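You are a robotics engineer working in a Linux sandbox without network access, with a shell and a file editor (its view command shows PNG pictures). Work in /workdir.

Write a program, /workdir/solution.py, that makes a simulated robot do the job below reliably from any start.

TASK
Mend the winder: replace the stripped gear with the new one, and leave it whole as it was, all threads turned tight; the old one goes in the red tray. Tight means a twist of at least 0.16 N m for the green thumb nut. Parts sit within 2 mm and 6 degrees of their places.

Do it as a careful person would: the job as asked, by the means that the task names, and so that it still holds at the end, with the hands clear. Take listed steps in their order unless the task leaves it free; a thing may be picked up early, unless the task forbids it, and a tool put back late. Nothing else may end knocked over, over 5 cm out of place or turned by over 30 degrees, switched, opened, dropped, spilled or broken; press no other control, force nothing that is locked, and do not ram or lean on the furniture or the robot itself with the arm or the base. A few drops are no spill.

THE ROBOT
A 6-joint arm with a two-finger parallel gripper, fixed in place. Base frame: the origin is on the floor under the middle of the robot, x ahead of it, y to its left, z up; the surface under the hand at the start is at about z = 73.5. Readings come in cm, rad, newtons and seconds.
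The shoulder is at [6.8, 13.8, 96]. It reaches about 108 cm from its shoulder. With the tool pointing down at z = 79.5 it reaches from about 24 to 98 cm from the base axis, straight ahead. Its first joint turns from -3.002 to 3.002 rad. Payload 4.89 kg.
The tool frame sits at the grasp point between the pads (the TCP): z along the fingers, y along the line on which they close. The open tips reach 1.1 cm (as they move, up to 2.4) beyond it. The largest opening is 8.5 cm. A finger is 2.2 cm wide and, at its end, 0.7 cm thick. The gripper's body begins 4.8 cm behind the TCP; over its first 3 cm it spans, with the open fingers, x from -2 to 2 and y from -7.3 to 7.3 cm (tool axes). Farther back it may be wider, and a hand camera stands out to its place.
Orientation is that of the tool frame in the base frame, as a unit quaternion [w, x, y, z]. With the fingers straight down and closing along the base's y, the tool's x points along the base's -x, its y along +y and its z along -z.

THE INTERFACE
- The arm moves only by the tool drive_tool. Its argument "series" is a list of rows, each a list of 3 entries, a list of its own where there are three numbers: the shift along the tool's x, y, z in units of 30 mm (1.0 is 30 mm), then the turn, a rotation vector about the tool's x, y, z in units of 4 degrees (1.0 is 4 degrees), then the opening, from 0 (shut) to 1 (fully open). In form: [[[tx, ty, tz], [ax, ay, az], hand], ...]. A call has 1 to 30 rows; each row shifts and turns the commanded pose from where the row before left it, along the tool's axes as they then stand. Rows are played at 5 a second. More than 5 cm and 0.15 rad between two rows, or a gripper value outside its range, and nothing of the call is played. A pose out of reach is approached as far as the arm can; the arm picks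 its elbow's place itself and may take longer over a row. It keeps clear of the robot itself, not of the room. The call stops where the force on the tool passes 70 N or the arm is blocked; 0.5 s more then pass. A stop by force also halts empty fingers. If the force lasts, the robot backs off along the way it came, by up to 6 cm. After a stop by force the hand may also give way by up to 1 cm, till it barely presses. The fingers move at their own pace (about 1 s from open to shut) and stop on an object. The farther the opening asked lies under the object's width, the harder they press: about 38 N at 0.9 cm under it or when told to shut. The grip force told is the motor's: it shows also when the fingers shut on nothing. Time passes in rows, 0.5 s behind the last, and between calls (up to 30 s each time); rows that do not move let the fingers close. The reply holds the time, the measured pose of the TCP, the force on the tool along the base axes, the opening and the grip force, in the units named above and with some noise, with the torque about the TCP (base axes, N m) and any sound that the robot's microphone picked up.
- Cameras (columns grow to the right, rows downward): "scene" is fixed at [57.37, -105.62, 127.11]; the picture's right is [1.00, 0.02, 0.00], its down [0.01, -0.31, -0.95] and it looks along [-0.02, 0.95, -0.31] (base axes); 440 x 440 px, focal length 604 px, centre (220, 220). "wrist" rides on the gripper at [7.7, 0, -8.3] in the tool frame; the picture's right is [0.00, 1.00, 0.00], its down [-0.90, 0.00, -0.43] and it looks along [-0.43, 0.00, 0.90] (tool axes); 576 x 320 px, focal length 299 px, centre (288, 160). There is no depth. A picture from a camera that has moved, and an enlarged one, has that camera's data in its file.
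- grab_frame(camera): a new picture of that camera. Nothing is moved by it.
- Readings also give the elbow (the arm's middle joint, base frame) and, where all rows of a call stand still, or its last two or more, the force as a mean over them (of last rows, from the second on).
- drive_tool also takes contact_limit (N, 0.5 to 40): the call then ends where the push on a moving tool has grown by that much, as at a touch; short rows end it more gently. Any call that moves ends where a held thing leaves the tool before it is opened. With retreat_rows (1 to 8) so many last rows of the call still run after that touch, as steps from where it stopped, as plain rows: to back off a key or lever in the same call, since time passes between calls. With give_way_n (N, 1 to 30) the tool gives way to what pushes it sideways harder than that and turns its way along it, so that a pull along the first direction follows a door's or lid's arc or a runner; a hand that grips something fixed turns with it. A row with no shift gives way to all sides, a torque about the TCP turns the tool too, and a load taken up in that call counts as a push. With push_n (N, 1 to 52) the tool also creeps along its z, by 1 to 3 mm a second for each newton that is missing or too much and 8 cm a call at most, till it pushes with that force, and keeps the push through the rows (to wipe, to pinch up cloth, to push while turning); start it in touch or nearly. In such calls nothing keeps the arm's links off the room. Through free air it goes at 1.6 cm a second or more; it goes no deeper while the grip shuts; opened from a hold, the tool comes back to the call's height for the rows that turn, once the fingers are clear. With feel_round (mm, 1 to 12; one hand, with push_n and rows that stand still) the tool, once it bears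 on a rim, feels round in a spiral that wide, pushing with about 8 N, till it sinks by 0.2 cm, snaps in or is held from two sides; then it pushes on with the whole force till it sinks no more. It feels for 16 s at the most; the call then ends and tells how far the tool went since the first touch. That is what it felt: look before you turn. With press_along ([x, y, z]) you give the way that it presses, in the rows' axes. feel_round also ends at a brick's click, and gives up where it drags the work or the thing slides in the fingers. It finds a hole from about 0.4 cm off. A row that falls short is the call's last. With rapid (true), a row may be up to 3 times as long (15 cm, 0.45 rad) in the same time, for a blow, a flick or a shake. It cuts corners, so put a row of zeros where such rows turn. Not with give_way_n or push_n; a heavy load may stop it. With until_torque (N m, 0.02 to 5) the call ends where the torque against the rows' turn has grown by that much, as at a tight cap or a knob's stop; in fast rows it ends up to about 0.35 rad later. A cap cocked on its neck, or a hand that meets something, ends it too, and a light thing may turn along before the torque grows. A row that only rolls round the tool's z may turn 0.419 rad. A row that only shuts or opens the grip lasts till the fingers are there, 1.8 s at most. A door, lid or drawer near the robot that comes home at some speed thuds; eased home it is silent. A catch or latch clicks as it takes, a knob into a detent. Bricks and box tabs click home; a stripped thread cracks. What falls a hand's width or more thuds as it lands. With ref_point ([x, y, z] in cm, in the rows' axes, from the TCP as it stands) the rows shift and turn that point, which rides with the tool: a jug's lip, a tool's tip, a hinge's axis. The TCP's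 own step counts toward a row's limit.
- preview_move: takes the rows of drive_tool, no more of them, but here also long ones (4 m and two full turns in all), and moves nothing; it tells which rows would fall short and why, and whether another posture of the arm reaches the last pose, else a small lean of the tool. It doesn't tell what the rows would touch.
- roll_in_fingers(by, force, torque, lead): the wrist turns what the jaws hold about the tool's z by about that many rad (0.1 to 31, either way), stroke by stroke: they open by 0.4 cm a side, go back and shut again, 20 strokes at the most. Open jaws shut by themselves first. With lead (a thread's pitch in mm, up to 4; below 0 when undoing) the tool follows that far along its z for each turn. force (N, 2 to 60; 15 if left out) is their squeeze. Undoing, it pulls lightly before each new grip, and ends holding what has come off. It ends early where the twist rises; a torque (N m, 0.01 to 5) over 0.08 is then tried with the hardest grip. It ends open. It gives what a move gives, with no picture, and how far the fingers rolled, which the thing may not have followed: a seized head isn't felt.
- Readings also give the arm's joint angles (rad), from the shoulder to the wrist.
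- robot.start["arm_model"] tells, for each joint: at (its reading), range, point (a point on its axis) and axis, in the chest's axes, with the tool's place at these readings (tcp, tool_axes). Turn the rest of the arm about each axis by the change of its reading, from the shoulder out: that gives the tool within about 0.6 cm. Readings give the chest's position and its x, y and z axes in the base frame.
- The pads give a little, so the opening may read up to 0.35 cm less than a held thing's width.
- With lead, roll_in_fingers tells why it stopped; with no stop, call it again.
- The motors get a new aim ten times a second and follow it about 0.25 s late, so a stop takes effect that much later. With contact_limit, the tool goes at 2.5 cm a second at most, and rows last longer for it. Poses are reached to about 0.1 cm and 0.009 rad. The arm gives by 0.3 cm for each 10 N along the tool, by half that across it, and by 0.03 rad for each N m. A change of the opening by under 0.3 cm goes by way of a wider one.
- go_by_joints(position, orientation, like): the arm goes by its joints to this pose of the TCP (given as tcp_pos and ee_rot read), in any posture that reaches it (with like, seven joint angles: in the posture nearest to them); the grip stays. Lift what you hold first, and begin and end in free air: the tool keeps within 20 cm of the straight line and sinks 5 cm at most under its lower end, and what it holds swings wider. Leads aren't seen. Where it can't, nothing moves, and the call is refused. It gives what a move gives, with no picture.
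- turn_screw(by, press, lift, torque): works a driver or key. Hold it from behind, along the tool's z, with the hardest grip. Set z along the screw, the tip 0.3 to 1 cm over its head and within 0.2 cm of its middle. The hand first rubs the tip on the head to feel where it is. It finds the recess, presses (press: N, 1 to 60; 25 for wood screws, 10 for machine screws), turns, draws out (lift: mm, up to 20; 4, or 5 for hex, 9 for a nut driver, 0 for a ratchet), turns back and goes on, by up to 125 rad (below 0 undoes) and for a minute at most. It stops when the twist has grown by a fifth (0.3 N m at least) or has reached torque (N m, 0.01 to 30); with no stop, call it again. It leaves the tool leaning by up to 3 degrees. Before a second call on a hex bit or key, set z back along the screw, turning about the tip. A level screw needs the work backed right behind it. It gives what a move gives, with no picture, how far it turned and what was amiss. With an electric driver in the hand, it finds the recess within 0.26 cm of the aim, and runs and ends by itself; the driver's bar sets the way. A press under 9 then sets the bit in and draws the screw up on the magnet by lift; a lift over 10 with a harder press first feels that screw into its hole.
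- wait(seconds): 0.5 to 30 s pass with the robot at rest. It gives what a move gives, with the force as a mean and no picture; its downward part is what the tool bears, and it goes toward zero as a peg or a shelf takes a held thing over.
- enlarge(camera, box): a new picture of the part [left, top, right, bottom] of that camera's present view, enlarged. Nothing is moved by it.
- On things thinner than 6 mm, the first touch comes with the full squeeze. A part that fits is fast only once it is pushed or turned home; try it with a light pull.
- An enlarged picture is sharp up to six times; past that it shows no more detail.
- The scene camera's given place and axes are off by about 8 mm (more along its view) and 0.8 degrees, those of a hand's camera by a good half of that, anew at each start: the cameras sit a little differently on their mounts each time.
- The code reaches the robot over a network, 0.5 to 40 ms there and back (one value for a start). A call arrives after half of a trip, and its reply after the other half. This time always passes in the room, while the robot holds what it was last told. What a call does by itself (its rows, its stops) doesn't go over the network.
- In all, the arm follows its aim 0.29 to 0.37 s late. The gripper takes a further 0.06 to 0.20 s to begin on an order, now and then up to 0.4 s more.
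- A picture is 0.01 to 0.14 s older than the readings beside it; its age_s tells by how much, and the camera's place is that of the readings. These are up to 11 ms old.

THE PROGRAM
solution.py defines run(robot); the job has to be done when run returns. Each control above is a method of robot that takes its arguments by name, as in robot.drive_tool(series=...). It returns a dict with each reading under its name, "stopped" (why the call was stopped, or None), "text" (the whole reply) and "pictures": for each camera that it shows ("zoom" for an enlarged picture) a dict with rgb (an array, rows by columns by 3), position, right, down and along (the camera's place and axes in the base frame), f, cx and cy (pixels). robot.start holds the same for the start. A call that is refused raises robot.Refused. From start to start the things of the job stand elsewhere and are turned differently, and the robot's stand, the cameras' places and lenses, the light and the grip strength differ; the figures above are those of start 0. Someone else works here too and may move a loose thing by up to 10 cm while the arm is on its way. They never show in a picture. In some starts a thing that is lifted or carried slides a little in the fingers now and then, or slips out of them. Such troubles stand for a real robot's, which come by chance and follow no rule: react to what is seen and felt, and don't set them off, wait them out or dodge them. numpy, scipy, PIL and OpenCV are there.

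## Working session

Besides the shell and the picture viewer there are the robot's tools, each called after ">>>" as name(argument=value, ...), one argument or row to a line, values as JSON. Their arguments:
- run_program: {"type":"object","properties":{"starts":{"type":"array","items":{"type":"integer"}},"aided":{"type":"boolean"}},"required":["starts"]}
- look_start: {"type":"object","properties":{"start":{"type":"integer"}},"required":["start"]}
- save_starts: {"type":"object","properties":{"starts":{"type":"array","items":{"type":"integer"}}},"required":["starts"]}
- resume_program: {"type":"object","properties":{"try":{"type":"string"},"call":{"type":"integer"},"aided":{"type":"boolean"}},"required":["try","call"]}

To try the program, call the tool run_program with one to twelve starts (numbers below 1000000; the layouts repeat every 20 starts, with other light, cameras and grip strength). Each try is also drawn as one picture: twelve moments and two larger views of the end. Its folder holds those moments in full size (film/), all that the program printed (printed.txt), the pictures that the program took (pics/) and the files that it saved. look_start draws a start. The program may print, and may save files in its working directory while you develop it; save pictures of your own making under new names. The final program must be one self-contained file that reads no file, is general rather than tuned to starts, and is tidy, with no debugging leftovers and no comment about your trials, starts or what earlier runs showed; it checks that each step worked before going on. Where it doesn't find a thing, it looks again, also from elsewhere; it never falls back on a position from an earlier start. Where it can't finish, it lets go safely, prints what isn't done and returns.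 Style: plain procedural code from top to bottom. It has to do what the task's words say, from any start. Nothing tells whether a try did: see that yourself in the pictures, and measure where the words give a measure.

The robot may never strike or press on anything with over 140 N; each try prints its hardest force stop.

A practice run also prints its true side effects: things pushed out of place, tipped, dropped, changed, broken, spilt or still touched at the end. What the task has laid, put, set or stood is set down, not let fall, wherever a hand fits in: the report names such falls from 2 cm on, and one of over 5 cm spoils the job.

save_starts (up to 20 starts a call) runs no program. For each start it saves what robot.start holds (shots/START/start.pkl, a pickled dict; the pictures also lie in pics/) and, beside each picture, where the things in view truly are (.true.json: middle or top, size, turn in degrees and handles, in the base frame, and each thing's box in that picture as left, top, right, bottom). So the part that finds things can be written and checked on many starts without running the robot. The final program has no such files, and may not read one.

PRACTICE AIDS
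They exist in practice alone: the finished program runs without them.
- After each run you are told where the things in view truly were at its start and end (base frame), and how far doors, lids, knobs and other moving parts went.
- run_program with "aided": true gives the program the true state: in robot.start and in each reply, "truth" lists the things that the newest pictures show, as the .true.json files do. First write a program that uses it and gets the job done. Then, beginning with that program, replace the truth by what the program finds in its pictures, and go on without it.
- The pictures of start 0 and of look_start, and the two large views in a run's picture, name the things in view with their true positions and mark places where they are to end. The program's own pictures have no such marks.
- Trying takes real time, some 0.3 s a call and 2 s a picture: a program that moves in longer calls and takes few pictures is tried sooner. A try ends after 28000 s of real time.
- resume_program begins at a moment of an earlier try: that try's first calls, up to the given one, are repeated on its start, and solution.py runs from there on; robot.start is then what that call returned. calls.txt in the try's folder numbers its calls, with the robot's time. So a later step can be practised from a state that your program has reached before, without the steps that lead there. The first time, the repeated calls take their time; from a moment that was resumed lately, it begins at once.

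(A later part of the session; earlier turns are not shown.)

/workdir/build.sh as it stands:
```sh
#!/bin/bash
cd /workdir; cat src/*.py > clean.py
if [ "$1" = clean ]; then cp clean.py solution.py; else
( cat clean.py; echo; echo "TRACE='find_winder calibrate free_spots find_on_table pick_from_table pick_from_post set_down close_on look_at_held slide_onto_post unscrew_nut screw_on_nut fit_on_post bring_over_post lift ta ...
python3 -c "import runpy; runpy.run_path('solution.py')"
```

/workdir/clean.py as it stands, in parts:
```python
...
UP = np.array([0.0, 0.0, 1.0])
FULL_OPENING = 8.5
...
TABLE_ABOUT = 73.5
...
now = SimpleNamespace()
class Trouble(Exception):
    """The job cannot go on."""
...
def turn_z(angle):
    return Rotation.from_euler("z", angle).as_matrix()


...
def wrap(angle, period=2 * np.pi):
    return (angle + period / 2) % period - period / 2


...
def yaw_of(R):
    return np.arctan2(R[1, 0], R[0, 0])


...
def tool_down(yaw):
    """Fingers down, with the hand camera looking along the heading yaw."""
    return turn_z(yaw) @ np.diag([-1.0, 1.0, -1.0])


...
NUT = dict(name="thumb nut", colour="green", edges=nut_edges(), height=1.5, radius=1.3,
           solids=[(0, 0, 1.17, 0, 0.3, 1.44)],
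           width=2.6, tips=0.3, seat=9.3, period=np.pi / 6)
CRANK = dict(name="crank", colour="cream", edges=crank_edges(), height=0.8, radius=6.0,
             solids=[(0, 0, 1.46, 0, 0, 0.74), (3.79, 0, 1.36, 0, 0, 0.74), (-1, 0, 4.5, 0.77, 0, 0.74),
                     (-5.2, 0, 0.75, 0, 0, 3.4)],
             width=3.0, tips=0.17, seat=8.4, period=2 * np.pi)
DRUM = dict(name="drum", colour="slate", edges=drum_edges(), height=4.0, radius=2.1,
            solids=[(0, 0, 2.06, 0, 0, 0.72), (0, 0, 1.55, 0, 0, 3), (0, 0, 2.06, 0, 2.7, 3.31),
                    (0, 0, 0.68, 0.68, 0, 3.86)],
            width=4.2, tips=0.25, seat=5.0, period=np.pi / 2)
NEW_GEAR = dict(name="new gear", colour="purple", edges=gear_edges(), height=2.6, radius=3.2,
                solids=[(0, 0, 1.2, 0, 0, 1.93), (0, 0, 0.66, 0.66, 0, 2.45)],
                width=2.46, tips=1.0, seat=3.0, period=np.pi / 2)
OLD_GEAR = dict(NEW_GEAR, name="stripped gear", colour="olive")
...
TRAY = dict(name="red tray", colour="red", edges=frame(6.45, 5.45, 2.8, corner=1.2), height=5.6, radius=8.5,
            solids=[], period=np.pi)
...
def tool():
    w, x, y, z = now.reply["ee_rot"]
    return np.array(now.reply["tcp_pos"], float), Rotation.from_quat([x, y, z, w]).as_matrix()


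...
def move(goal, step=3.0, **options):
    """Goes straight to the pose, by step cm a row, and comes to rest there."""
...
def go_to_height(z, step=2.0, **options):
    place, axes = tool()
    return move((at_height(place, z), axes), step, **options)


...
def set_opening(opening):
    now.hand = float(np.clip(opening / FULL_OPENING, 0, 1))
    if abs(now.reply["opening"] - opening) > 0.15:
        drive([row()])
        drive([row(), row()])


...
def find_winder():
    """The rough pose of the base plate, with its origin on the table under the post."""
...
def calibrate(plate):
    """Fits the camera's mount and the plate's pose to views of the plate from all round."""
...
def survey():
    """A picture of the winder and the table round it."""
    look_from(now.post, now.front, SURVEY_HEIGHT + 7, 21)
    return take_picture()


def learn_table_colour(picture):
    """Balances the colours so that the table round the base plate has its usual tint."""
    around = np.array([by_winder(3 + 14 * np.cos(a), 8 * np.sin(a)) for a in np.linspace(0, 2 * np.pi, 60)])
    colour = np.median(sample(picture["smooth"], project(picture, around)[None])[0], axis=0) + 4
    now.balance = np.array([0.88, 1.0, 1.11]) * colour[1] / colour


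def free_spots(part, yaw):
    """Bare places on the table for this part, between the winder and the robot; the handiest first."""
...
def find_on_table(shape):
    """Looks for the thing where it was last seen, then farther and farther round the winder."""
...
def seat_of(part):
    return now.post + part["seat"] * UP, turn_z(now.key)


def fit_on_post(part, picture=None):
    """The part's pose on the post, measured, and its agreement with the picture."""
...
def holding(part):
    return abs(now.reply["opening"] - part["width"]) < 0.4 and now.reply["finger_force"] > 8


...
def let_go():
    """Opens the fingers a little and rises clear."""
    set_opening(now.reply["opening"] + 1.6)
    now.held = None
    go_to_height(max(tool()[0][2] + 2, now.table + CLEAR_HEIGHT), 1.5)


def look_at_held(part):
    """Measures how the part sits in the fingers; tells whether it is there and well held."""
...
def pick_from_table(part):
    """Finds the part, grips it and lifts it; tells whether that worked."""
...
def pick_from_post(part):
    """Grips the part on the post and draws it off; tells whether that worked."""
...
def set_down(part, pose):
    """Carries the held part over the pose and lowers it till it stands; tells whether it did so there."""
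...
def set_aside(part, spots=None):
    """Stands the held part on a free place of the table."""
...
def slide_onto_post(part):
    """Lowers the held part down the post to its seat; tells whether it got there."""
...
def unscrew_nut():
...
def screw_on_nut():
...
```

```bash
cd /workdir && cat > src/90_run.py <<'EOF'
# ---------------------------------------------------------------- the job

def measure_winder():
    plate = find_winder()
    bearing = np.arctan2(plate[0][1], plate[0][0])
    now.front = bearing + wrap(yaw_of(plate[1]) + np.pi / 2 - bearing, np.pi)
    plate = calibrate(plate)
    now.post, now.table, now.key = plate[0], plate[0][2], yaw_of(plate[1])
    learn_table_colour(survey())


def sits_on_post(part):
    """Whether the part is seen on the post at its own height."""
    set_opening(FULL_OPENING)
    pose, score = fit_on_post(part)
    return score > 0.35 and abs(pose[0][2] - seat_of(part)[0][2]) < 0.25


def take_off_nut():
    spots = free_spots(NUT, now.key)
    unscrew_nut()
    go_to_height(tool()[0][2] + 2, 0.5)
    move((tool()[0], tool_down(now.front)))
    set_aside(NUT, spots)


def take_off(part):
    for _ in range(5):
        spots = free_spots(part, now.key)
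        if pick_from_post(part):
            look_at_held(part)
            set_aside(part, spots)
        if not sits_on_post(part):
            return
    raise Trouble(f"the {part['name']} did not come off")


def put_in_tray():
    for _ in range(5):
        set_opening(FULL_OPENING)
        tray = find_on_table(TRAY)
        if pick_from_post(OLD_GEAR):
            look_at_held(OLD_GEAR)
            set_down(OLD_GEAR, (tray[0] + 0.4 * UP, turn_z(now.key)))
        if not sits_on_post(OLD_GEAR):
            return
    raise Trouble("the stripped gear did not come off")


def put_on(part):
    for _ in range(6):
        if not pick_from_table(part):
            continue
        if part is NUT:
            screw_on_nut()
        elif slide_onto_post(part):
            let_go()
        elif holding(part):
            raise Trouble("stuck")
        if sits_on_post(part):
            return
    raise Trouble(f"the {part['name']} did not go on")


def run(robot):
    now.__dict__.update(robot=robot, reply=robot.start, hand=1.0, held=None, mount=np.zeros(6),
                        balance=np.ones(3), table=TABLE_ABOUT, places={})
    measure_winder()
    take_off_nut()
    take_off(CRANK)
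    take_off(DRUM)
    put_in_tray()
    for part in (NEW_GEAR, DRUM, CRANK, NUT):
        put_on(part)
EOF
sed -i "s/TRACE='/TRACE='measure_winder take_off_nut sits_on_post /" build.sh && ./build.sh
```

```text
(no output)
```

>>> run_program(
  starts=[0,1,2,3],
  aided=true,
)

```text
start 0: the program ran to its end; ended at 836 s after 287 calls; force stops 0; side effects: none; picture: runs/011_start0/film.png
truly, at the start (base frame, cm): new gear middle [73.4, -8.7, 74.8], turned -101.0 degrees; string drum middle [56.4, 2.7, 80.5], turned -45.0 degrees; hand crank middle [56.1, 3.0, 83.6], turned -45.0 degrees; green thumb nut middle [56.4, 2.7, 83.5], turned -45.0 degrees; stripped gear middle [56.4, 2.7, 77.8], turned -45.0 degrees; red tray top [47.9, 25.3, 73.9], turned -45.0 degrees; red tray middle [47.9, 25.3, 74.9], turned -45.0 degrees; winder leaflet middle [73.6, 26.3, 86.8], turned -49.0 degrees
truly, at the end (base frame, cm): new gear middle [56.4, 2.7, 77.8], turned -135.0 degrees; string drum middle [56.5, 2.7, 80.5], turned -45.0 degrees; hand crank middle [56.2, 2.9, 83.6], turned -45.0 degrees; green thumb nut middle [56.4, 2.7, 83.5], turned 105.0 degrees; stripped gear middle [48.2, 25.4, 75.2], turned -45.0 degrees; red tray top [47.9, 25.3, 73.9], turned -45.0 degrees; red tray middle [47.9, 25.3, 74.9], turned -45.0 degrees; winder leaflet middle [73.6, 26.3, 86.8], turned -49.0 degrees
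    < close_on True
    > lift (thumb nut) t=641.0 call=269
      #270 drive_tool {'contact_limit': 20} [48.3, -5.84, 88.32] F [0.19, -0.03, -0.09] T [0.01, -0.02, -0.02] open 2.63 38.0 []
    < lift True
  < pick_from_table True
  > screw_on_nut () t=646.9 call=270
    > bring_over_post (thumb nut 0.26) t=646.9 call=270
      > look_at_held (thumb nut) t=649.1 call=271
        fit030 thumb nut <[56.35  2.69 85.47] y15.0 t0.6> score 0.84 0.1s TRUE [56.4, 2.7] foot 85.4 y-45.0 t0
      < look_at_held True
      !!#273 hand crank in hand [-0.06  0.25  4.6 ] -> [0.02 0.27 4.  ] yaw -90->-90 tilt 0 0
    < bring_over_post True
    !!#275 hand crank in hand [-0.06  0.35  3.97] -> [0.01 0.53 3.16] yaw -90->-90 tilt 0 0
    #275 drive_tool {'contact_limit': 4} [56.58, 2.55, 86.76] F [-0.8, -0.4, 0.3] T [0.02, -0.01, 0.03] open 2.63 38.1 ['stopped in row 14: the force on the tool changed by as much as was asked; the commanded pose now lies on the r']
    !!#276 hand crank in hand [0.01 0.53 3.16] -> [-0.05  0.4   2.9 ] yaw -90->-90 tilt 0 0
    #276 drive_tool {'push_n': 4} [56.45, 2.6, 86.5] F [-1.0, 0.98, 1.66] T [0.06, 0.05, 0.0] open 2.63 37.6 []
    !!#277 green thumb nut MOVED [-0.05 -0.03  2.  ] -> [56.4  2.7 84. ] yaw -90->-76 tilt 0 0
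    #277 roll_in_fingers {'by': 31, 'force': 20, 'torque': 0.25, 'lead': 1.25} [56.5, 2.69, 86.26] F [-0.51, -0.1, 0.15] T [0.0, -0.01, -0.02] open 3.91 0.0 ['fingers rolled: 19.373', 'strokes: 7']
    !!#278 green thumb nut MOVED [56.4  2.7 84. ] -> [56.4  2.7 83.7] yaw -76->104 tilt 0 0
    #278 roll_in_fingers {'by': 31, 'force': 20, 'torque': 0.25, 'lead': 1.25} [56.38, 2.65, 86.11] F [-0.08, 0.04, -0.09] T [-0.03, -0.02, 0.02] open 3.91 0.2 ['fingers rolled: 15.708', 'strokes: 6']
    !!#279 green thumb nut MOVED [56.4  2.7 83.7] -> [56.4  2.7 83.5] yaw 104->105 tilt 0 0
    #279 roll_in_fingers {'by': 31, 'force': 20, 'torque': 0.25, 'lead': 1.25} [56.39, 2.66, 86.07] F [0.04, -0.05, -0.03] T [0.01, -0.01, -0.01] open 3.91 0.1 ['fingers rolled: 5.323', 'strokes: 4', 'stopped: the twist at the wrist rose to the torque asked for']
  < screw_on_nut True
  > sits_on_post (thumb nut) t=828.5 call=282
    > fit_on_post (thumb nut) t=831.0 call=284
      fit031 thumb nut <[56.39  2.62 82.88] y15.3 t0.4> score 0.79 0.4s TRUE [56.4, 2.7] foot 82.8 y105.0 t0
    < fit_on_post (<[56.39  2.62 82.88] y15.3 t0.4> 0.79)
  < sits_on_post True
< put_on None
mount [ 0.11 -0.22 -0.64] [0.01 0.58 0.04] post [56.44  2.67 73.56] real s 698

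start 1: the program crashed; ended at 701 s after 249 calls; force stops 0; side effects: tw crank is still touched; picture: runs/011_start1/film.png
truly, at the start (base frame, cm): new gear middle [84.7, -22.8, 74.8], turned -139.0 degrees; string drum middle [70.6, -11.5, 80.5], turned -45.0 degrees; hand crank middle [70.3, -11.2, 83.6], turned -45.0 degrees; green thumb nut middle [70.6, -11.5, 83.5], turned -45.0 degrees; stripped gear middle [70.6, -11.5, 77.8], turned -45.0 degrees; red tray top [62.1, 11.2, 73.9], turned -45.0 degrees
truly, at the end (base frame, cm): new gear middle [70.6, -11.4, 77.8], turned -137.0 degrees; string drum middle [70.5, -11.5, 80.5], turned -52.0 degrees; hand crank middle [70.3, -11.3, 83.6], turned -54.0 degrees; green thumb nut middle [62.5, -19.5, 74.2], turned -46.0 degrees; stripped gear middle [62.1, 11.1, 75.2], turned -45.0 degrees; winder leaflet middle [90.4, -2.5, 86.8], turned -46.0 degrees; red tray middle [62.1, 11.2, 74.9], turned -45.0 degrees
 #242 drive_tool {'contact_limit': 5} [70.44, -11.45, 84.52] F [-0.7, 1.0, 1.6] T [0.03, 0.03, -0.01] open 2.98 49.3 ['stopped in row 4: the force on the tool changed by as much as was asked; the commanded pose now lies on the ro']
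    #243 drive_tool {'push_n': 8, 'feel_round': 3} [70.34, -11.46, 84.47] F [0.33, 1.11, 6.82] T [0.17, -0.13, 0.01] open 2.97 49.7 ['the tool went since the first touch: [-0.1, -0.03, 0.0]']
    !!#244 new gear MOVED [ 70.6 -11.5  77.8] -> [ 70.5 -11.5  77.8] yaw -137->-134 tilt 1 1
    #244 drive_tool {} [70.29, -11.44, 84.49] F [12.92, 8.3, 2.93] T [0.13, -0.25, 0.01] open 2.97 48.7 []
    #245 drive_tool {'contact_limit': 5} [70.3, -11.44, 84.49] F [1.7, -0.2, -0.5] T [-0.01, -0.03, -0.02] open 2.97 49.2 ['stopped in row 3: the force on the tool changed by as much as was asked; the commanded pose now lies on the ro']
    #246 drive_tool {'push_n': 8, 'feel_round': 3} [70.6, -11.35, 84.44] F [0.1, 0.81, 7.13] T [-0.1, 0.1, 0.03] open 2.97 49.1 ['the tool went since the first touch: [0.31, 0.09, -0.02]']
    !!#247 new gear MOVED [ 70.6 -11.5  77.8] -> [ 70.6 -11.4  77.8] yaw -133->-137 tilt 1 1
    #247 drive_tool {} [70.57, -11.35, 84.44] F [-1.46, 0.26, 5.78] T [0.0, -0.02, 0.04] open 2.97 49.4 []
    #248 drive_tool {'contact_limit': 5} [70.56, -11.34, 84.44] F [-1.0, 0.4, 1.0] T [0.03, -0.01, 0.0] open 2.97 49.0 ['stopped in row 3: the force on the tool changed by as much as was asked; the commanded pose now lies on the ro']
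    #249 drive_tool {'push_n': 8, 'feel_round': 3} [70.43, -11.49, 84.48] F [-2.0, -0.04, 7.4] T [0.04, 0.04, 0.02] open 2.97 48.9 ['the tool went since the first touch: [-0.14, -0.16, 0.01]', 'stopped in row 10: it sank and bears again, or is held from two sides; the commanded pose is now the measured ']
  < slide_onto_post False
mount [ 0.24 -0.28 -0.53] [-0.07  0.31 -0.06] post [ 70.57 -11.48  73.55] real s 683
Traceback (most recent call last):
  File "solution.py", line 993, in run
    try: _run(_Spy(robot))
         ~~~~^^^^^^^^^^^^^
  File "solution.py", line 927, in run
    put_on(part)
    ~~~~~~^^^^^^
  File "solution.py", line 950, in g
    try: r = f(*a, **k)
             ~^^^^^^^^^
  File "solution.py", line 912, in put_on
    raise Trouble("stuck")
<run_path>.Trouble: stuck

start 2: the program ran to its end; ended at 894 s after 343 calls; force stops 0; side effects: none; picture: runs/011_start2/film.png
truly, at the start (base frame, cm): new gear middle [100.6, -29.9, 74.8], turned 46.0 degrees; string drum middle [81.2, -0.8, 80.5], turned -45.0 degrees; hand crank middle [80.9, -0.6, 83.6], turned -45.0 degrees; green thumb nut middle [81.2, -0.8, 83.5], turned -45.0 degrees; stripped gear middle [81.2, -0.8, 77.8], turned -45.0 degrees; red tray top [72.7, 21.8, 73.9], turned -45.0 degrees; red tray middle [72.7, 21.8, 74.9], turned -45.0 degrees
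truly, at the end (base frame, cm): new gear middle [81.2, -0.8, 77.8], turned 134.0 degrees; string drum middle [81.2, -0.8, 80.5], turned -50.0 degrees; hand crank middle [80.9, -0.4, 83.6], turned -50.0 degrees; green thumb nut middle [81.2, -0.8, 83.5], turned -14.0 degrees; stripped gear middle [72.9, 21.7, 75.2], turned -45.0 degrees; red tray top [72.7, 21.8, 73.9], turned -45.0 degrees; red tray middle [72.7, 21.8, 74.9], turned -45.0 degrees; winder leaflet middle [100.9, 22.3, 86.8], turned -48.0 degrees
5, 88.3] F [0.11, 0.27, -0.04] T [-0.02, 0.01, 0.0] open 2.58 49.5 []
    < lift True
  < pick_from_table True
  > screw_on_nut () t=709.0 call=317
    > bring_over_post (thumb nut 0.29) t=709.0 call=317
      !!#318 green thumb nut in hand [-0.05  0.04  2.  ] -> [-0.02  0.03  1.87] yaw -88->-69 tilt 1 1
      > look_at_held (thumb nut) t=711.2 call=318
        fit032 thumb nut <[81.29 -0.86 85.26] y6.0 t1.0> score 0.88 0.1s TRUE [81.3, -0.8] foot 85.3 y-24.0 t1
      < look_at_held True
      !!#320 hand crank in hand [-0.01  0.61  4.37] -> [-0.26  0.43  4.01] yaw -95->-106 tilt 0 0
      > look_at_held (thumb nut) t=717.5 call=324
        fit033 thumb nut <[81.18 -0.82 84.78] y16.5 t0.1> score 0.85 0.1s TRUE [81.2, -0.8] foot 84.8 y-13.0 t1
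      < look_at_held True
    < bring_over_post True
    !!#331 hand crank in hand [-0.24  0.54  3.98] -> [-0.22  0.47  2.63] yaw -106->-106 tilt 0 0
    #331 drive_tool {'contact_limit': 4} [81.2, -0.84, 86.23] F [-0.5, 0.6, -0.2] T [-0.04, -0.05, -0.01] open 2.52 49.4 ['stopped in row 18: the force on the tool changed by as much as was asked; the commanded pose now lies on the r']
    #332 drive_tool {'push_n': 4} [81.2, -0.84, 86.23] F [-1.25, 0.51, 3.85] T [0.04, -0.02, 0.01] open 2.52 49.6 []
    #333 roll_in_fingers {'by': 31, 'force': 20, 'torque': 0.25, 'lead': 1.25} [81.14, -0.86, 85.98] F [-0.21, -0.09, -0.03] T [-0.01, 0.0, 0.0] open 3.8 0.1 ['fingers rolled: 19.548', 'strokes: 7']
    !!#334 green thumb nut MOVED [81.2 -0.8 83.9] -> [81.2 -0.8 83.6] yaw -58->122 tilt 0 0
    #334 roll_in_fingers {'by': 31, 'force': 20, 'torque': 0.25, 'lead': 1.25} [81.21, -0.85, 85.78] F [-0.21, -0.16, 0.14] T [0.02, -0.01, 0.0] open 3.8 0.1 ['fingers rolled: 15.708', 'strokes: 6']
    !!#335 green thumb nut MOVED [81.2 -0.8 83.6] -> [81.2 -0.8 83.5] yaw 122->-14 tilt 0 0
    #335 roll_in_fingers {'by': 31, 'force': 20, 'torque': 0.25, 'lead': 1.25} [81.18, -0.86, 85.77] F [-0.12, 0.05, 0.07] T [-0.01, 0.01, 0.0] open 3.8 0.0 ['fingers rolled: 2.286', 'strokes: 3', 'stopped: the twist at the wrist rose to the torque asked for']
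  < screw_on_nut True
  > sits_on_post (thumb nut) t=887.7 call=338
    > fit_on_post (thumb nut) t=890.1 call=340
      fit034 thumb nut <[81.13 -0.93 82.78] y15.7 t0.3> score 0.80 0.3s TRUE [81.2, -0.8] foot 82.8 y-14.0 t0
    < fit_on_post (<[81.13 -0.93 82.78] y15.7 t0.3> 0.80)
  < sits_on_post True
< put_on None
mount [-0.01  0.07  0.53] [-0.52 -0.51  0.2 ] post [81.19 -0.88 73.5 ] real s 784

start 3: the program ran to its end; ended at 845 s after 284 calls; force stops 0; side effects: none; picture: runs/011_start3/film.png
truly, at the start (base frame, cm): new gear middle [85.4, -18.8, 74.8], turned 178.0 degrees; string drum middle [63.5, -4.4, 80.5], turned -45.0 degrees; hand crank middle [63.2, -4.1, 83.6], turned -45.0 degrees; green thumb nut middle [63.5, -4.4, 83.5], turned -45.0 degrees; stripped gear middle [63.5, -4.4, 77.8], turned -45.0 degrees; red tray top [55.0, 18.2, 73.9], turned -45.0 degrees; winder leaflet middle [81.8, 18.7, 86.8], turned -50.0 degrees; red tray middle [55.0, 18.2, 74.9], turned -45.0 degrees
truly, at the end (base frame, cm): new gear middle [63.5, -4.4, 77.8], turned 135.0 degrees; string drum middle [63.5, -4.4, 80.5], turned -45.0 degrees; hand crank middle [63.2, -4.2, 83.6], turned -45.0 degrees; green thumb nut middle [63.5, -4.4, 83.5], turned -36.0 degrees; stripped gear middle [54.1, 17.3, 75.2], turned -45.0 degrees; red tray top [55.0, 18.2, 73.9], turned -45.0 degrees; red tray middle [55.0, 18.2, 74.9], turned -45.0 degrees; winder leaflet middle [81.8, 18.7, 86.8], turned -50.0 degrees
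.0> <[ 55.16 -12.46  76.27] y-135.7 t0.0>) t=644.0 call=256
      #257 drive_tool {'contact_limit': 6} [54.99, -12.66, 76.23] F [0.29, -0.1, 0.16] T [0.02, -0.04, -0.03] open 4.62 0.1 []
    < close_on True
    > lift (thumb nut) t=654.0 call=263
      #264 drive_tool {'contact_limit': 20} [55.18, -12.38, 88.35] F [-0.2, 0.18, -0.18] T [0.01, 0.03, 0.02] open 2.61 43.7 []
    < lift True
  < pick_from_table True
  > screw_on_nut () t=659.9 call=264
    > bring_over_post (thumb nut 0.29) t=659.9 call=264
      > look_at_held (thumb nut) t=662.2 call=265
        fit030 thumb nut <[63.46 -4.24 85.31] y16.9 t0.7> score 0.83 0.1s TRUE [63.5, -4.2] foot 85.3 y-43.0 t0
      < look_at_held True
      !!#267 hand crank in hand [0.17 0.23 4.42] -> [0.05 0.34 4.05] yaw -89->-89 tilt 0 0
    < bring_over_post True
    !!#272 hand crank in hand [0.11 0.45 3.96] -> [0.05 0.33 2.71] yaw -89->-89 tilt 0 0
    #272 drive_tool {'contact_limit': 4} [63.47, -4.38, 86.31] F [0.1, -0.8, -0.1] T [0.03, 0.01, 0.0] open 2.61 43.9 ['stopped in row 18: the force on the tool changed by as much as was asked; the commanded pose now lies on the r']
    #273 drive_tool {'push_n': 4} [63.46, -4.39, 86.31] F [-0.61, 0.18, 3.86] T [0.05, 0.02, -0.03] open 2.61 43.7 []
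    #274 roll_in_fingers {'by': 31, 'force': 20, 'torque': 0.25, 'lead': 1.25} [63.5, -4.41, 86.07] F [0.09, -0.21, -0.52] T [-0.01, 0.02, 0.0] open 3.87 0.0 ['fingers rolled: 19.373', 'strokes: 7']
    !!#275 green thumb nut MOVED [63.5 -4.4 83.9] -> [63.5 -4.4 83.6] yaw -70->110 tilt 0 0
    #275 roll_in_fingers {'by': 31, 'force': 20, 'torque': 0.25, 'lead': 1.25} [63.5, -4.41, 85.85] F [0.03, 0.09, -0.15] T [0.0, 0.02, -0.01] open 3.87 0.1 ['fingers rolled: 15.708', 'strokes: 6']
    !!#276 green thumb nut MOVED [63.5 -4.4 83.6] -> [63.5 -4.4 83.5] yaw 110->-36 tilt 0 0
    #276 roll_in_fingers {'by': 31, 'force': 20, 'torque': 0.25, 'lead': 1.25} [63.51, -4.39, 85.85] F [0.16, 0.11, 0.09] T [0.02, -0.03, -0.02] open 3.87 0.0 ['fingers rolled: 2.217', 'strokes: 3', 'stopped: the twist at the wrist rose to the torque asked for']
  < screw_on_nut True
  > sits_on_post (thumb nut) t=837.5 call=279
    > fit_on_post (thumb nut) t=840.1 call=281
      fit031 thumb nut <[63.43 -4.47 82.87] y24.0 t0.4> score 0.81 0.2s TRUE [63.5, -4.4] foot 82.8 y-36.0 t0
    < fit_on_post (<[63.43 -4.47 82.87] y24.0 t0.4> 0.81)
  < sits_on_post True
< put_on None
mount [-0.03  0.12  0.37] [ 0.26 -0.42 -0.27] post [63.51 -4.39 73.57] real s 709
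```

```bash
cd /workdir && cat > lg.sh <<'EOF'
#!/bin/bash
# condensed log
grep -vE "^\s*(<|> (close_on|lift|look_at_held|fit_on_post|sits_on_post|bring_over_post|free_spots|find_on_table|calibrate|find_winder))" $1/printed.txt | grep -v "fit0.. winder" | sed -E "s/drive_tool //; s/'stopped in row ([0-9]+): the force on the tool changed[^']*'/TOUCH\1/; s/contact_limit/cl/; s/the tool went since the first touch/went/; s/: it sank and bears again[^']*/ SANK/; s/ T \[[^]]*\]//; s/  +/ /g" | cut -c1-170
EOF
chmod +x lg.sh; ./lg.sh runs/011_start1 | head -150
```

```text
> measure_winder () t=0.0 call=0
 #16 {'cl': 12} [78.03, -15.61, 88.41] F [-0.24, 0.14, 0.13] open 8.53 0.1 []
> take_off_nut () t=36.6 call=27
 > unscrew_nut () t=38.0 call=30
 #34 {'cl': 12} [70.58, -11.39, 88.47] F [0.22, -0.12, 0.08] open 4.25 0.1 []
 #35 {'cl': 6} [70.59, -11.52, 85.65] F [-0.13, -0.22, 0.11] open 4.25 0.1 []
 #39 roll_in_fingers {'by': -31, 'force': 30, 'lead': -1.25} [70.56, -11.45, 85.89] F [-0.07, 0.11, 0.01] open 3.9 0.0 ['fingers rolled: -10.821', 'strokes: 5']
 !!#40 green thumb nut MOVED [ 70.6 -11.5 83.8] -> [ 70.6 -11.5 84. ] yaw -145->-146 tilt 0 0
 #40 roll_in_fingers {'by': -31, 'force': 30, 'lead': -1.25} [70.57, -11.46, 86.29] F [-0.2, -0.11, 0.02] open 3.9 0.1 ['fingers rolled: -12.566', 'strokes: 5']
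 !!#41 green thumb nut MOVED [ 70.6 -11.5 84. ] -> [ 70.6 -11.5 84.3] yaw -146->-146 tilt 0 0
 #41 roll_in_fingers {'by': -31, 'force': 30, 'lead': -1.25} [70.6, -11.45, 86.58] F [-0.08, -0.06, 0.1] open 3.9 0.0 ['fingers rolled: -12.566', 'strokes: 5']
 #42 roll_in_fingers {'by': -31, 'force': 30, 'lead': -1.25} [70.58, -11.48, 87.16] F [-0.4, -1.0, 0.1] open 2.61 51.1 ['fingers rolled: -3.316', 'strokes: 2', 'stopped: 
 > set_down (thumb nut <[ 62.45 -19.61 73.55] y-44.8 t0.0>) t=269.1 call=44
 #46 {'cl': 12} [62.43, -19.62, 77.22] F [0.09, -0.29, -0.26] open 2.61 50.6 []
 #47 {'cl': 4} [62.46, -19.5, 76.62] F [-0.1, 0.0, 0.3] open 2.61 50.8 [TOUCH11]
> take_off (crank) t=285.4 call=50
 > pick_from_post (crank) t=288.1 call=53
 #57 {'cl': 12} [70.52, -11.58, 88.14] F [-0.14, -0.37, 0.22] open 4.94 0.2 []
 #59 {'cl': 6} [70.4, -11.59, 84.61] F [-0.41, 0.2, -0.02] open 4.94 0.0 []
 #63 {'cl': 20} [70.67, -11.45, 88.06] F [-0.08, 0.28, -0.47] open 2.98 50.5 []
 fit008 crank <[ 70.62 -11.45 85.37] y-44.8 t0.2> score 0.83 0.1s TRUE [70.3, -11.1] foot 85.4 y-45.0 t0
 > set_down (crank <[ 71.64 -28.09 73.55] y-44.8 t0.0>) t=306.1 call=64
 #67 {'cl': 12} [71.58, -28.03, 77.27] F [-0.13, -0.08, 0.23] open 2.98 50.7 []
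 #68 {'cl': 4} [71.67, -28.37, 76.16] F [-0.1, -1.3, 0.5] open 2.98 51.3 [TOUCH19]
 fit009 crank <[ 70.55 -10.93 81.95] y134.8 t0.9> score 0.20 4.8s TRUE [71.3, -28.1] foot 73.5 y-45.0 t0
> take_off (drum) t=332.1 call=76
 > pick_from_post (drum) t=339.7 call=79
 #83 {'cl': 12} [70.76, -11.61, 88.15] F [0.28, -0.19, -0.1] open 6.2 0.1 []
 #86 {'cl': 6} [70.67, -11.51, 81.1] F [0.02, -0.3, -0.24] open 6.2 0.1 []
 #91 {'cl': 20} [70.67, -11.44, 88.18] F [0.16, 0.08, 0.08] open 4.2 50.6 []
 fit010 drum <[ 70.63 -11.52 85.56] y-44.5 t0.3> score 0.66 0.1s TRUE [70.6, -11.5] foot 85.6 y-45.0 t0
 > set_down (drum <[ 56.43 -12.19 73.55] y-44.4 t0.0>) t=363.0 call=92
 #95 {'cl': 12} [56.46, -12.17, 77.15] F [-0.04, 0.1, -0.26] open 4.2 51.0 []
 #96 {'cl': 4} [56.56, -12.26, 76.15] F [-0.1, 0.3, 0.1] open 4.2 51.4 [TOUCH17]
 fit011 drum <[ 70.79 -11.66 78.64] y49.9 t0.2> score 0.15 1.1s TRUE [56.5, -12.3] foot 73.5 y-45.0 t0
> put_in_tray () t=386.8 call=104
 fit012 red tray <[62.03 11.06 73.55] y135.1 t0.0> score 0.80 2.0s 
 > pick_from_post (stripped gear) t=390.6 call=108
 #112 {'cl': 12} [70.64, -11.51, 88.08] F [0.23, -0.4, -0.02] open 4.52 0.1 []
 #114 {'cl': 6} [70.51, -11.42, 80.13] F [0.39, 0.15, 0.09] open 4.52 0.0 []
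 #122 {'cl': 20} [70.71, -11.61, 88.88] F [0.05, -0.16, -0.2] open 2.49 50.5 []
 fit013 stripped gear <[ 70.63 -11.71 85.52] y-45.0 t0.5> score 0.62 0.1s TRUE [70.7, -11.6] foot 85.4 y-45.0 t0
 > set_down (stripped gear <[62.03 11.06 73.95] y-44.9 t0.0>) t=419.9 call=123
 #125 {'cl': 12} [61.96, 10.98, 78.33] F [0.12, -0.01, -0.03] open 2.49 50.9 []
 !!#126 red tray in hand [-0.29 0.03 3.43] -> [0.05 0.04 2.45] yaw -90->-90 tilt 0 0
 #126 {'cl': 4} [62.2, 11.21, 77.35] F [0.6, -0.4, -1.0] open 2.49 50.8 [TOUCH17]
 fit014 stripped gear <[ 71.76 -11.6 76.56] y52.3 t2.0> score 0.10 1.1s TRUE [62.1, 11.1] foot 73.9 y-45.0 t0
> put_on (new gear) t=444.2 call=134
 > pick_from_table (new gear) t=444.2 call=134
 fit015 new gear <[ 84.66 -22.72 73.55] y41.3 t0.0> score 0.82 1.6s TRUE [84.7, -22.8] foot 73.5 y-139.0 t0
 #143 {'cl': 12} [84.85, -22.53, 79.94] F [0.05, 0.16, 0.05] open 4.54 0.1 []
 fit016 new gear <[ 84.75 -22.8 73.55] y41.3 t0.0> score 0.79 0.3s TRUE [84.7, -22.8] foot 73.5 y-139.0 t0
 #147 {'cl': 6} [84.75, -22.85, 77.2] F [0.2, 0.07, -0.18] open 4.54 0.0 []
 #155 {'cl': 20} [84.7, -22.75, 88.98] F [-0.05, -0.18, -0.33] open 2.46 51.0 []
 > slide_onto_post (new gear) t=480.8 call=155
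 fit017 new gear <[ 70.58 -11.46 85.57] y45.3 t0.1> score 0.65 0.1s TRUE [70.6, -11.3] foot 85.4 y-135.0 t0
 #163 {'cl': 5} [70.63, -11.49, 86.03] F [0.4, 1.5, 0.6] open 2.46 50.3 [TOUCH13]
 #164 {'push_n': 8, 'feel_round': 3} [70.55, -11.44, 79.95] F [-0.46, 0.3, 3.63] open 2.46 50.5 ['went: [-0.06, 0.06, -6.08]', 'stopped in row 10 SANK']
 fit018 new gear <[ 70.51 -11.53 76.74] y44.7 t0.1> score 0.72 1.1s TRUE [70.6, -11.4] foot 76.5 y-135.0 t0
> put_on (drum) t=510.7 call=172
 > pick_from_table (drum) t=510.7 call=172
 fit019 drum <[ 56.45 -12.33 73.55] y45.7 t0.0> score 0.73 1.0s TRUE [56.5, -12.3] foot 73.5 y-45.0 t0
 #181 {'cl': 12} [56.26, -12.2, 81.04] F [0.11, -0.16, 0.11] open 6.21 0.2 []
 fit020 drum <[ 56.48 -12.35 73.55] y45.3 t0.0> score 0.70 0.5s TRUE [56.5, -12.3] foot 73.5 y-45.0 t0
 #184 {'cl': 6} [56.55, -12.34, 76.33] F [-0.15, 0.07, -0.07] open 6.21 0.0 []
 #189 {'cl': 20} [56.35, -12.51, 88.0] F [-0.18, 0.16, 0.27] open 4.19 50.5 []
 > slide_onto_post (drum) t=540.5 call=189
 fit021 drum <[ 70.61 -11.4 85.42] y45.8 t0.2> score 0.65 0.1s TRUE [70.6, -11.4] foot 85.4 y-45.0 t0
 #197 {'cl': 5} [70.57, -11.55, 84.45] F [0.2, 0.9, -0.1] open 4.19 51.0 [TOUCH18]
 #198 {'push_n': 8, 'feel_round': 3} [70.55, -11.46, 81.06] F [-0.34, 0.81, 4.79] open 4.19 50.6 ['went: [-0.03, 0.1, -3.38]', 'stopped in row 10 SANK']
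 fit022 drum <[ 70.58 -11.44 78.49] y44.3 t0.1> score 0.68 0.9s TRUE [70.6, -11.4] foot 78.5 y-46.0 t0
> put_on (crank) t=569.0 call=206
 > pick_from_table (crank) t=569.0 call=206
 fit023 crank <[ 71.57 -28.34 73.55] y-45.0 t0.0> score 0.94 2.5s TRUE [71.3, -28.1] foot 73.5 y-45.0 t0
 #215 {'cl': 12} [71.72, -28.52, 77.97] F [0.09, 0.01, -0.1] open 5.04 0.1 []
 fit024 crank <[ 71.54 -28.32 73.55] y-45.0 t0.0> score 0.92 0.3s TRUE [71.3, -28.1] foot 73.5 y-45.0 t0
 #218 {'cl': 6} [71.61, -28.15, 76.26] F [0.24, 0.25, -0.25] open 5.04 0.1 []
 !!#223 hand crank in hand [ 0.3 -0.05 0.89] -> [0.26 0.01 0.91] yaw -0->-4 tilt 0 1
 #223 {'cl': 20} [71.58, -28.29, 88.01] F [-0.04, 0.0, -0.18] open 2.98 49.6 []
 > slide_onto_post (crank) t=602.0 call=223
 fit025 crank <[ 70.13 -11.2 86.14] y-46.2 t1.9> score 0.54 0.0s TRUE [70.3, -11.1] foot 85.5 y-49.0 t1
 !!#226 hand crank in hand [0.3 0.05 0.94] -> [0.34 0.01 0.93] yaw -4->-4 tilt 1 3
 fit026 crank <[ 70.62 -11.49 84.75] y-45.0 t0.6> score 0.52 0.0s TRUE [70.7, -11.3] foot 84.0 y-48.0 t3
 #234 {'cl': 5} [70.91, -11.38, 86.54] F [-0.7, 0.7, 0.0] open 2.98 49.7 [TOUCH5]
 !!#235 hand crank in hand [ 0.31 -0.01 0.93] -> [0.29 0. 0.88] yaw -5->-4 tilt 3 1
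 #235 {'push_n': 8, 'feel_round': 3} [70.6, -11.28, 84.49] F [-1.89, 1.3, 6.07] open 2.98 49.6 ['went: [-0.31, 0.15, -0.72]', 'stopped in row 10 SANK']
 #236 {'cl': 5} [70.6, -11.28, 84.49] F [0.1, 1.0, 0.3] open 2.98 49.6 [TOUCH4]
 #237 {'push_n': 8, 'feel_round': 3} [70.51, -11.18, 84.46] F [-0.59, -0.47, 7.3] open 2.98 50.0 ['went: [-0.09, 0.1, -0.02]']
 #238 {} [70.49, -11.17, 84.46] F [-4.43, -10.18, 2.75] open 2.98 50.2 []
 #239 {'cl': 5} [70.48, -11.18, 84.46] F [0.1, -0.7, 0.0] open 2.98 50.0 [TOUCH4]
 #240 {'push_n': 8, 'feel_round': 3} [70.44, -11.47, 84.5] F [-1.47, -1.21, 7.79] open 2.98 49.9 ['went: [-0.04, -0.29, 0.0]', 'stopped in row 10 SANK']
 #242 {'cl': 5} [70.44, -11.45, 84.52] F [-0.7, 1.0, 1.6] open 2.98 49.3 [TOUCH4]
 #243 {'push_n': 8, 'feel_round': 3} [70.34, -11.46, 84.47] F [0.33, 1.11, 6.82] open 2.97 49.7 ['went: [-0.1, -0.03, 0.0]']
 !!#244 new gear MOVED [ 70.6 -11.5 77.8] -> [ 70.5 -11.5 77.8] yaw -137->-134 tilt 1 1
 #244 {} [70.29, -11.44, 84.49] F [12.92, 8.3, 2.93] open 2.97 48.7 []
 #245 {'cl': 5} [70.3, -11.44, 84.49] F [1.7, -0.2, -0.5] open 2.97 49.2 [TOUCH3]
 #246 {'push_n': 8, 'feel_round': 3} [70.6, -11.35, 84.44] F [0.1, 0.81, 7.13] open 2.97 49.1 ['went: [0.31, 0.09, -0.02]']
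 !!#247 new gear MOVED [ 70.6 -11.5 77.8] -> [ 70.6 -11.4 77.8] yaw -133->-137 tilt 1 1
 #247 {} [70.57, -11.35, 84.44] F [-1.46, 0.26, 5.78] open 2.97 49.4 []
 #248 {'cl': 5} [70.56, -11.34, 84.44] F [-1.0, 0.4, 1.0] open 2.97 49.0 [TOUCH3]
 #249 {'push_n': 8, 'feel_round': 3} [70.43, -11.49, 84.48] F [-2.0, -0.04, 7.4] open 2.97 48.9 ['went: [-0.14, -0.16, 0.01]', 'stopped in row 10 SANK']
mount [ 0.24 -0.28 -0.53] [-0.07 0.31 -0.06] post [ 70.57 -11.48 73.55] real s 683
Traceback (most recent call last):
 File "solution.py", line 993, in run
 try: _run(_Spy(robot))
 ~~~~^^^^^^^^^^^^^
 File "solution.py", line 927, in run
 put_on(part)
 ~~~~~~^^^^^^
 File "solution.py", line 950, in g
 try: r = f(*a, **k)
 ~^^^^^^^^^
 File "solution.py", line 912, in put_on
 raise Trouble("stuck")
```

```bash
cd /workdir && ./lg.sh runs/011_start2 | grep -v "'cl': 12" | sed -n 1,200p | cut -c1-150
```

```text
> measure_winder () t=0.0 call=0
> take_off_nut () t=35.5 call=28
 > unscrew_nut () t=36.8 call=31
 #36 {'cl': 6} [81.18, -0.88, 85.57] F [0.09, 0.21, 0.11] open 4.24 0.0 []
 #40 roll_in_fingers {'by': -31, 'force': 30, 'lead': -1.25} [81.18, -0.84, 85.82] F [-0.17, 0.06, 0.07] open 3.88 0.0 ['fingers rolled: -14.329', 'st
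 !!#41 green thumb nut MOVED [81.2 -0.8 83.8] -> [81.2 -0.8 84.1] yaw 57->56 tilt 0 0
 #41 roll_in_fingers {'by': -31, 'force': 30, 'lead': -1.25} [81.17, -0.84, 86.05] F [-0.13, 0.03, 0.03] open 3.88 0.1 ['fingers rolled: -12.566', 'st
 #42 roll_in_fingers {'by': -31, 'force': 30, 'lead': -1.25} [81.13, -0.84, 86.84] F [-0.1, -0.7, 0.4] open 2.6 49.6 ['fingers rolled: -12.566', 'stro
 > set_down (thumb nut <[73.07 -9.02 73.5 ] y-44.6 t0.0>) t=254.8 call=44
 #47 {'cl': 4} [73.02, -9.1, 76.3] F [0.3, 0.6, -0.4] open 2.6 49.7 [TOUCH13]
> take_off (crank) t=271.1 call=50
 > pick_from_post (crank) t=273.8 call=53
 #58 {'cl': 6} [81.15, -0.8, 84.61] F [-0.11, -0.12, 0.19] open 4.98 0.0 []
 #64 {'cl': 20} [81.29, -0.82, 88.05] F [-0.14, -0.22, 0.36] open 2.98 49.6 []
 fit008 crank <[81.27 -0.83 85.35] y-45.2 t0.4> score 0.83 0.1s TRUE [81.0, -0.5] foot 85.4 y-45.0 t0
 > set_down (crank <[64.22 0.51 73.5 ] y-45.2 t0.0>) t=292.3 call=65
 #69 {'cl': 4} [64.41, 0.48, 76.11] F [-0.8, -1.4, 0.4] open 2.98 49.7 [TOUCH16]
 fit009 crank <[81.25 -1.09 81.88] y-49.5 t0.8> score 0.19 5.3s TRUE [64.1, 0.8] foot 73.5 y-45.0 t0
> take_off (drum) t=317.0 call=77
 > pick_from_post (drum) t=324.8 call=80
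 #85 {'cl': 6} [81.08, -0.82, 81.23] F [0.01, -0.12, 0.2] open 6.2 0.1 []
 !!#93 string drum in hand [ 0.06 -0.02 0.57] -> [ 0.04 -0.04 0.58] yaw -90->-101 tilt 0 0
 #93 {'cl': 20} [81.2, -0.84, 87.88] F [-0.22, 0.31, -0.29] open 4.13 47.6 []
 fit010 drum <[81.18 -0.88 85.28] y-54.5 t0.3> score 0.67 0.1s TRUE [81.2, -0.9] foot 85.3 y-56.0 t0
 > set_down (drum <[69.87 6.88 73.5 ] y-54.7 t0.0>) t=348.8 call=94
 #98 {'cl': 4} [70.07, 7.01, 76.06] F [-0.7, 0.0, 0.8] open 4.13 47.6 [TOUCH17]
 fit011 drum <[81.56 -0.99 78.49] y47.1 t0.9> score 0.13 1.0s TRUE [70.0, 7.0] foot 73.5 y-56.0 t0
> put_in_tray () t=371.6 call=106
 fit012 red tray <[72.77 21.56 73.5 ] y134.8 t0.0> score 0.82 2.4s 
 > pick_from_post (stripped gear) t=375.3 call=110
 #116 {'cl': 6} [81.16, -0.98, 80.01] F [-0.12, 0.02, -0.4] open 4.53 0.1 []
 #124 {'cl': 20} [81.28, -0.95, 88.85] F [-0.16, 0.19, -0.15] open 2.49 49.5 []
 fit013 stripped gear <[81.21 -1.04 85.47] y-45.1 t0.2> score 0.61 0.1s TRUE [81.3, -0.9] foot 85.4 y-45.0 t0
 > set_down (stripped gear <[72.77 21.56 73.9 ] y-45.1 t0.0>) t=403.9 call=125
 !!#128 red tray in hand [-0.14 0.2 3.3 ] -> [0.08 0.19 2.43] yaw -90->-90 tilt 0 0
 #128 {'cl': 4} [72.9, 21.72, 77.33] F [-0.5, 0.1, 0.2] open 2.49 49.6 [TOUCH15]
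 fit014 stripped gear <[82.27 -0.98 76.54] y54.0 t0.5> score 0.09 1.1s TRUE [72.9, 21.7] foot 73.9 y-45.0 t0
> put_on (new gear) t=427.3 call=136
 > pick_from_table (new gear) t=427.3 call=136
 fit015 new gear <[100.43 -29.99 73.5 ] y45.8 t0.0> score 0.81 1.8s TRUE [100.6, -29.9] foot 73.5 y46.0 t0
 fit016 new gear <[100.51 -29.91 73.5 ] y45.7 t0.0> score 0.81 0.4s TRUE [100.6, -29.9] foot 73.5 y46.0 t0
 #151 {'cl': 6} [99.93, -29.72, 77.29] F [-0.28, 0.09, -0.22] open 4.52 0.1 []
 #155 {'cl': 20} [99.92, -29.82, 89.21] F [-0.21, -0.13, -0.14] open 2.49 50.3 []
 !!#176 new gear in hand [0.42 0.02 2.48] -> [ 0.44 -0.02 2.4 ] yaw 63->68 tilt 0 25
 > set_down (new gear <[ 79.09 -16.44 73.5 ] y109.6 t0.0>) t=464.7 call=177
 !!#178 new gear in hand [ 0.44 -0.02 2.4 ] -> [ 0.45 -0.02 2.48] yaw 68->66 tilt 25 0
 #180 {'cl': 4} [78.66, -16.91, 77.21] F [-0.8, 0.0, 0.5] open 2.49 50.1 [TOUCH16]
 > pick_from_table (new gear) t=483.7 call=183
 fit017 new gear <[ 79.07 -16.52 73.5 ] y23.2 t0.0> score 0.80 1.7s TRUE [79.1, -16.5] foot 73.5 y113.0 t0
 fit018 new gear <[ 79.05 -16.52 73.5 ] y23.2 t0.0> score 0.75 0.4s TRUE [79.1, -16.5] foot 73.5 y113.0 t0
 #197 {'cl': 6} [79.15, -16.54, 77.04] F [0.28, -0.04, -0.19] open 4.51 0.0 []
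 #205 {'cl': 20} [79.03, -16.59, 88.89] F [-0.06, -0.06, -0.09] open 2.46 49.7 []
 > slide_onto_post (new gear) t=517.4 call=205
 fit019 new gear <[81.18 -0.87 85.43] y45.4 t0.2> score 0.65 0.1s TRUE [81.2, -0.8] foot 85.4 y136.0 t0
 #213 {'cl': 5} [81.12, -0.75, 87.45] F [0.6, 0.8, 0.2] open 2.46 49.6 [TOUCH7]
 #214 {'push_n': 8, 'feel_round': 3} [81.15, -0.85, 86.03] F [-1.1, -0.33, 4.76] open 2.46 50.0 ['went: [0.04, -0.1, -1.4]', 'stopped in row 10 SANK']
 #215 {'cl': 5} [81.16, -0.95, 81.35] F [-0.2, -0.5, -0.7] open 2.46 49.9 [TOUCH27]
 #216 {'push_n': 8, 'feel_round': 3} [81.04, -0.92, 79.97] F [-2.9, 0.47, 5.31] open 2.46 49.8 ['went: [-0.13, 0.02, 0.01]', 'stopped in row 10 SANK']
 fit020 new gear <[81.06 -1.02 76.68] y45.1 t0.1> score 0.73 1.1s TRUE [81.2, -0.9] foot 76.5 y135.0 t0
> put_on (drum) t=552.7 call=224
 > pick_from_table (drum) t=552.7 call=224
 fit021 drum <[69.97 6.93 73.5 ] y33.2 t0.0> score 0.72 1.1s TRUE [70.0, 7.0] foot 73.5 y-56.0 t0
 fit022 drum <[70. 6.95 73.5 ] y33.5 t0.0> score 0.69 0.5s TRUE [70.0, 7.0] foot 73.5 y-56.0 t0
 #237 {'cl': 6} [70.02, 6.88, 76.13] F [-0.1, -0.06, 0.01] open 6.24 0.1 []
 #245 {'cl': 20} [69.97, 7.0, 87.99] F [-0.17, 0.1, -0.3] open 4.16 46.8 []
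 > slide_onto_post (drum) t=586.3 call=245
 fit023 drum <[81.23 -0.84 85.51] y44.7 t0.2> score 0.67 0.1s TRUE [81.2, -0.8] foot 85.5 y-46.0 t0
 #253 {'cl': 5} [81.18, -0.93, 84.39] F [0.1, -0.6, 0.4] open 4.16 46.4 [TOUCH17]
 #254 {'push_n': 8, 'feel_round': 3} [81.19, -0.89, 80.99] F [-0.45, 0.3, 3.97] open 4.16 46.6 ['went: [0.02, 0.05, -3.39]', 'stopped in row 10 SANK']
 fit024 drum <[81.2 -0.88 78.44] y44.5 t0.2> score 0.63 0.6s TRUE [81.2, -0.9] foot 78.5 y-45.0 t0
> put_on (crank) t=612.2 call=262
 > pick_from_table (crank) t=612.2 call=262
 fit025 crank <[64.38 0.49 73.5 ] y-45.2 t0.0> score 0.91 2.3s TRUE [64.1, 0.8] foot 73.5 y-45.0 t0
 fit026 crank <[64.32 0.55 73.5 ] y-45.1 t0.0> score 0.90 0.3s TRUE [64.1, 0.8] foot 73.5 y-45.0 t0
 #273 {'cl': 6} [64.36, 0.48, 76.12] F [-0.03, -0.16, 0.21] open 5.03 0.1 []
 #277 {'cl': 20} [64.4, 0.57, 88.08] F [-0.36, -0.03, 0.06] open 3.0 49.5 []
 > slide_onto_post (crank) t=641.1 call=277
 fit027 crank <[81.25 -0.78 85.33] y-45.2 t0.3> score 0.86 0.1s TRUE [80.9, -0.4] foot 85.4 y-45.0 t0
 fit028 crank <[81.15 -0.93 84.86] y-45.2 t0.2> score 0.83 0.1s TRUE [80.9, -0.6] foot 85.0 y-45.0 t1
 !!#291 hand crank in hand [ 0.3 -0.03 0.82] -> [ 0.31 -0. 0.7 ] yaw 0->-5 tilt 1 2
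 #291 {'cl': 5} [81.13, -0.72, 84.8] F [-0.1, 0.3, 1.0] open 3.0 49.2 [TOUCH16]
 !!#292 string drum in hand [-0.21 -0.03 4.3 ] -> [-0.2 -0.04 3.8 ] yaw 0->-5 tilt 0 0
 !!#292 hand crank in hand [ 0.31 -0. 0.7 ] -> [ 0.33 -0. 0.7 ] yaw -5->-5 tilt 2 0
 #292 {'push_n': 8, 'feel_round': 3} [81.14, -0.63, 84.3] F [-0.42, -0.45, 6.85] open 3.0 49.3 ['went: [0.02, 0.05, 0.0]', 'stopped in row 10 SANK']
 fit029 crank <[81.15 -0.8 81.85] y-50.2 t0.2> score 0.86 4.3s TRUE [80.9, -0.4] foot 81.9 y-50.0 t0
> put_on (thumb nut) t=678.0 call=300
 > pick_from_table (thumb nut) t=678.0 call=300
 fit030 thumb nut <[73.01 -9.15 73.5 ] y16.6 t0.0> score 0.84 0.3s TRUE [73.0, -9.1] foot 73.5 y-43.0 t0
 fit031 thumb nut <[73. -9.14 73.5 ] y16.8 t0.0> score 0.79 0.3s TRUE [73.0, -9.1] foot 73.5 y-43.0 t0
 #312 {'cl': 6} [73.0, -9.08, 76.42] F [0.26, 0.02, -0.03] open 4.64 0.1 []
 #317 {'cl': 20} [72.99, -9.15, 88.3] F [0.11, 0.27, -0.04] open 2.58 49.5 []
 > screw_on_nut () t=709.0 call=317
 !!#318 green thumb nut in hand [-0.05 0.04 2. ] -> [-0.02 0.03 1.87] yaw -88->-69 tilt 1 1
 fit032 thumb nut <[81.29 -0.86 85.26] y6.0 t1.0> score 0.88 0.1s TRUE [81.3, -0.8] foot 85.3 y-24.0 t1
 !!#320 hand crank in hand [-0.01 0.61 4.37] -> [-0.26 0.43 4.01] yaw -95->-106 tilt 0 0
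 fit033 thumb nut <[81.18 -0.82 84.78] y16.5 t0.1> score 0.85 0.1s TRUE [81.2, -0.8] foot 84.8 y-13.0 t1
 !!#331 hand crank in hand [-0.24 0.54 3.98] -> [-0.22 0.47 2.63] yaw -106->-106 tilt 0 0
 #331 {'cl': 4} [81.2, -0.84, 86.23] F [-0.5, 0.6, -0.2] open 2.52 49.4 [TOUCH18]
 #332 {'push_n': 4} [81.2, -0.84, 86.23] F [-1.25, 0.51, 3.85] open 2.52 49.6 []
 #333 roll_in_fingers {'by': 31, 'force': 20, 'torque': 0.25, 'lead': 1.25} [81.14, -0.86, 85.98] F [-0.21, -0.09, -0.03] open 3.8 0.1 ['fingers rolle
 !!#334 green thumb nut MOVED [81.2 -0.8 83.9] -> [81.2 -0.8 83.6] yaw -58->122 tilt 0 0
 #334 roll_in_fingers {'by': 31, 'force': 20, 'torque': 0.25, 'lead': 1.25} [81.21, -0.85, 85.78] F [-0.21, -0.16, 0.14] open 3.8 0.1 ['fingers rolled
 !!#335 green thumb nut MOVED [81.2 -0.8 83.6] -> [81.2 -0.8 83.5] yaw 122->-14 tilt 0 0
 #335 roll_in_fingers {'by': 31, 'force': 20, 'torque': 0.25, 'lead': 1.25} [81.18, -0.86, 85.77] F [-0.12, 0.05, 0.07] open 3.8 0.0 ['fingers rolled:
 fit034 thumb nut <[81.13 -0.93 82.78] y15.7 t0.3> score 0.80 0.3s TRUE [81.2, -0.8] foot 82.8 y-14.0 t0
mount [-0.01 0.07 0.53] [-0.52 -0.51 0.2 ] post [81.19 -0.88 73.5 ] real s 784
```

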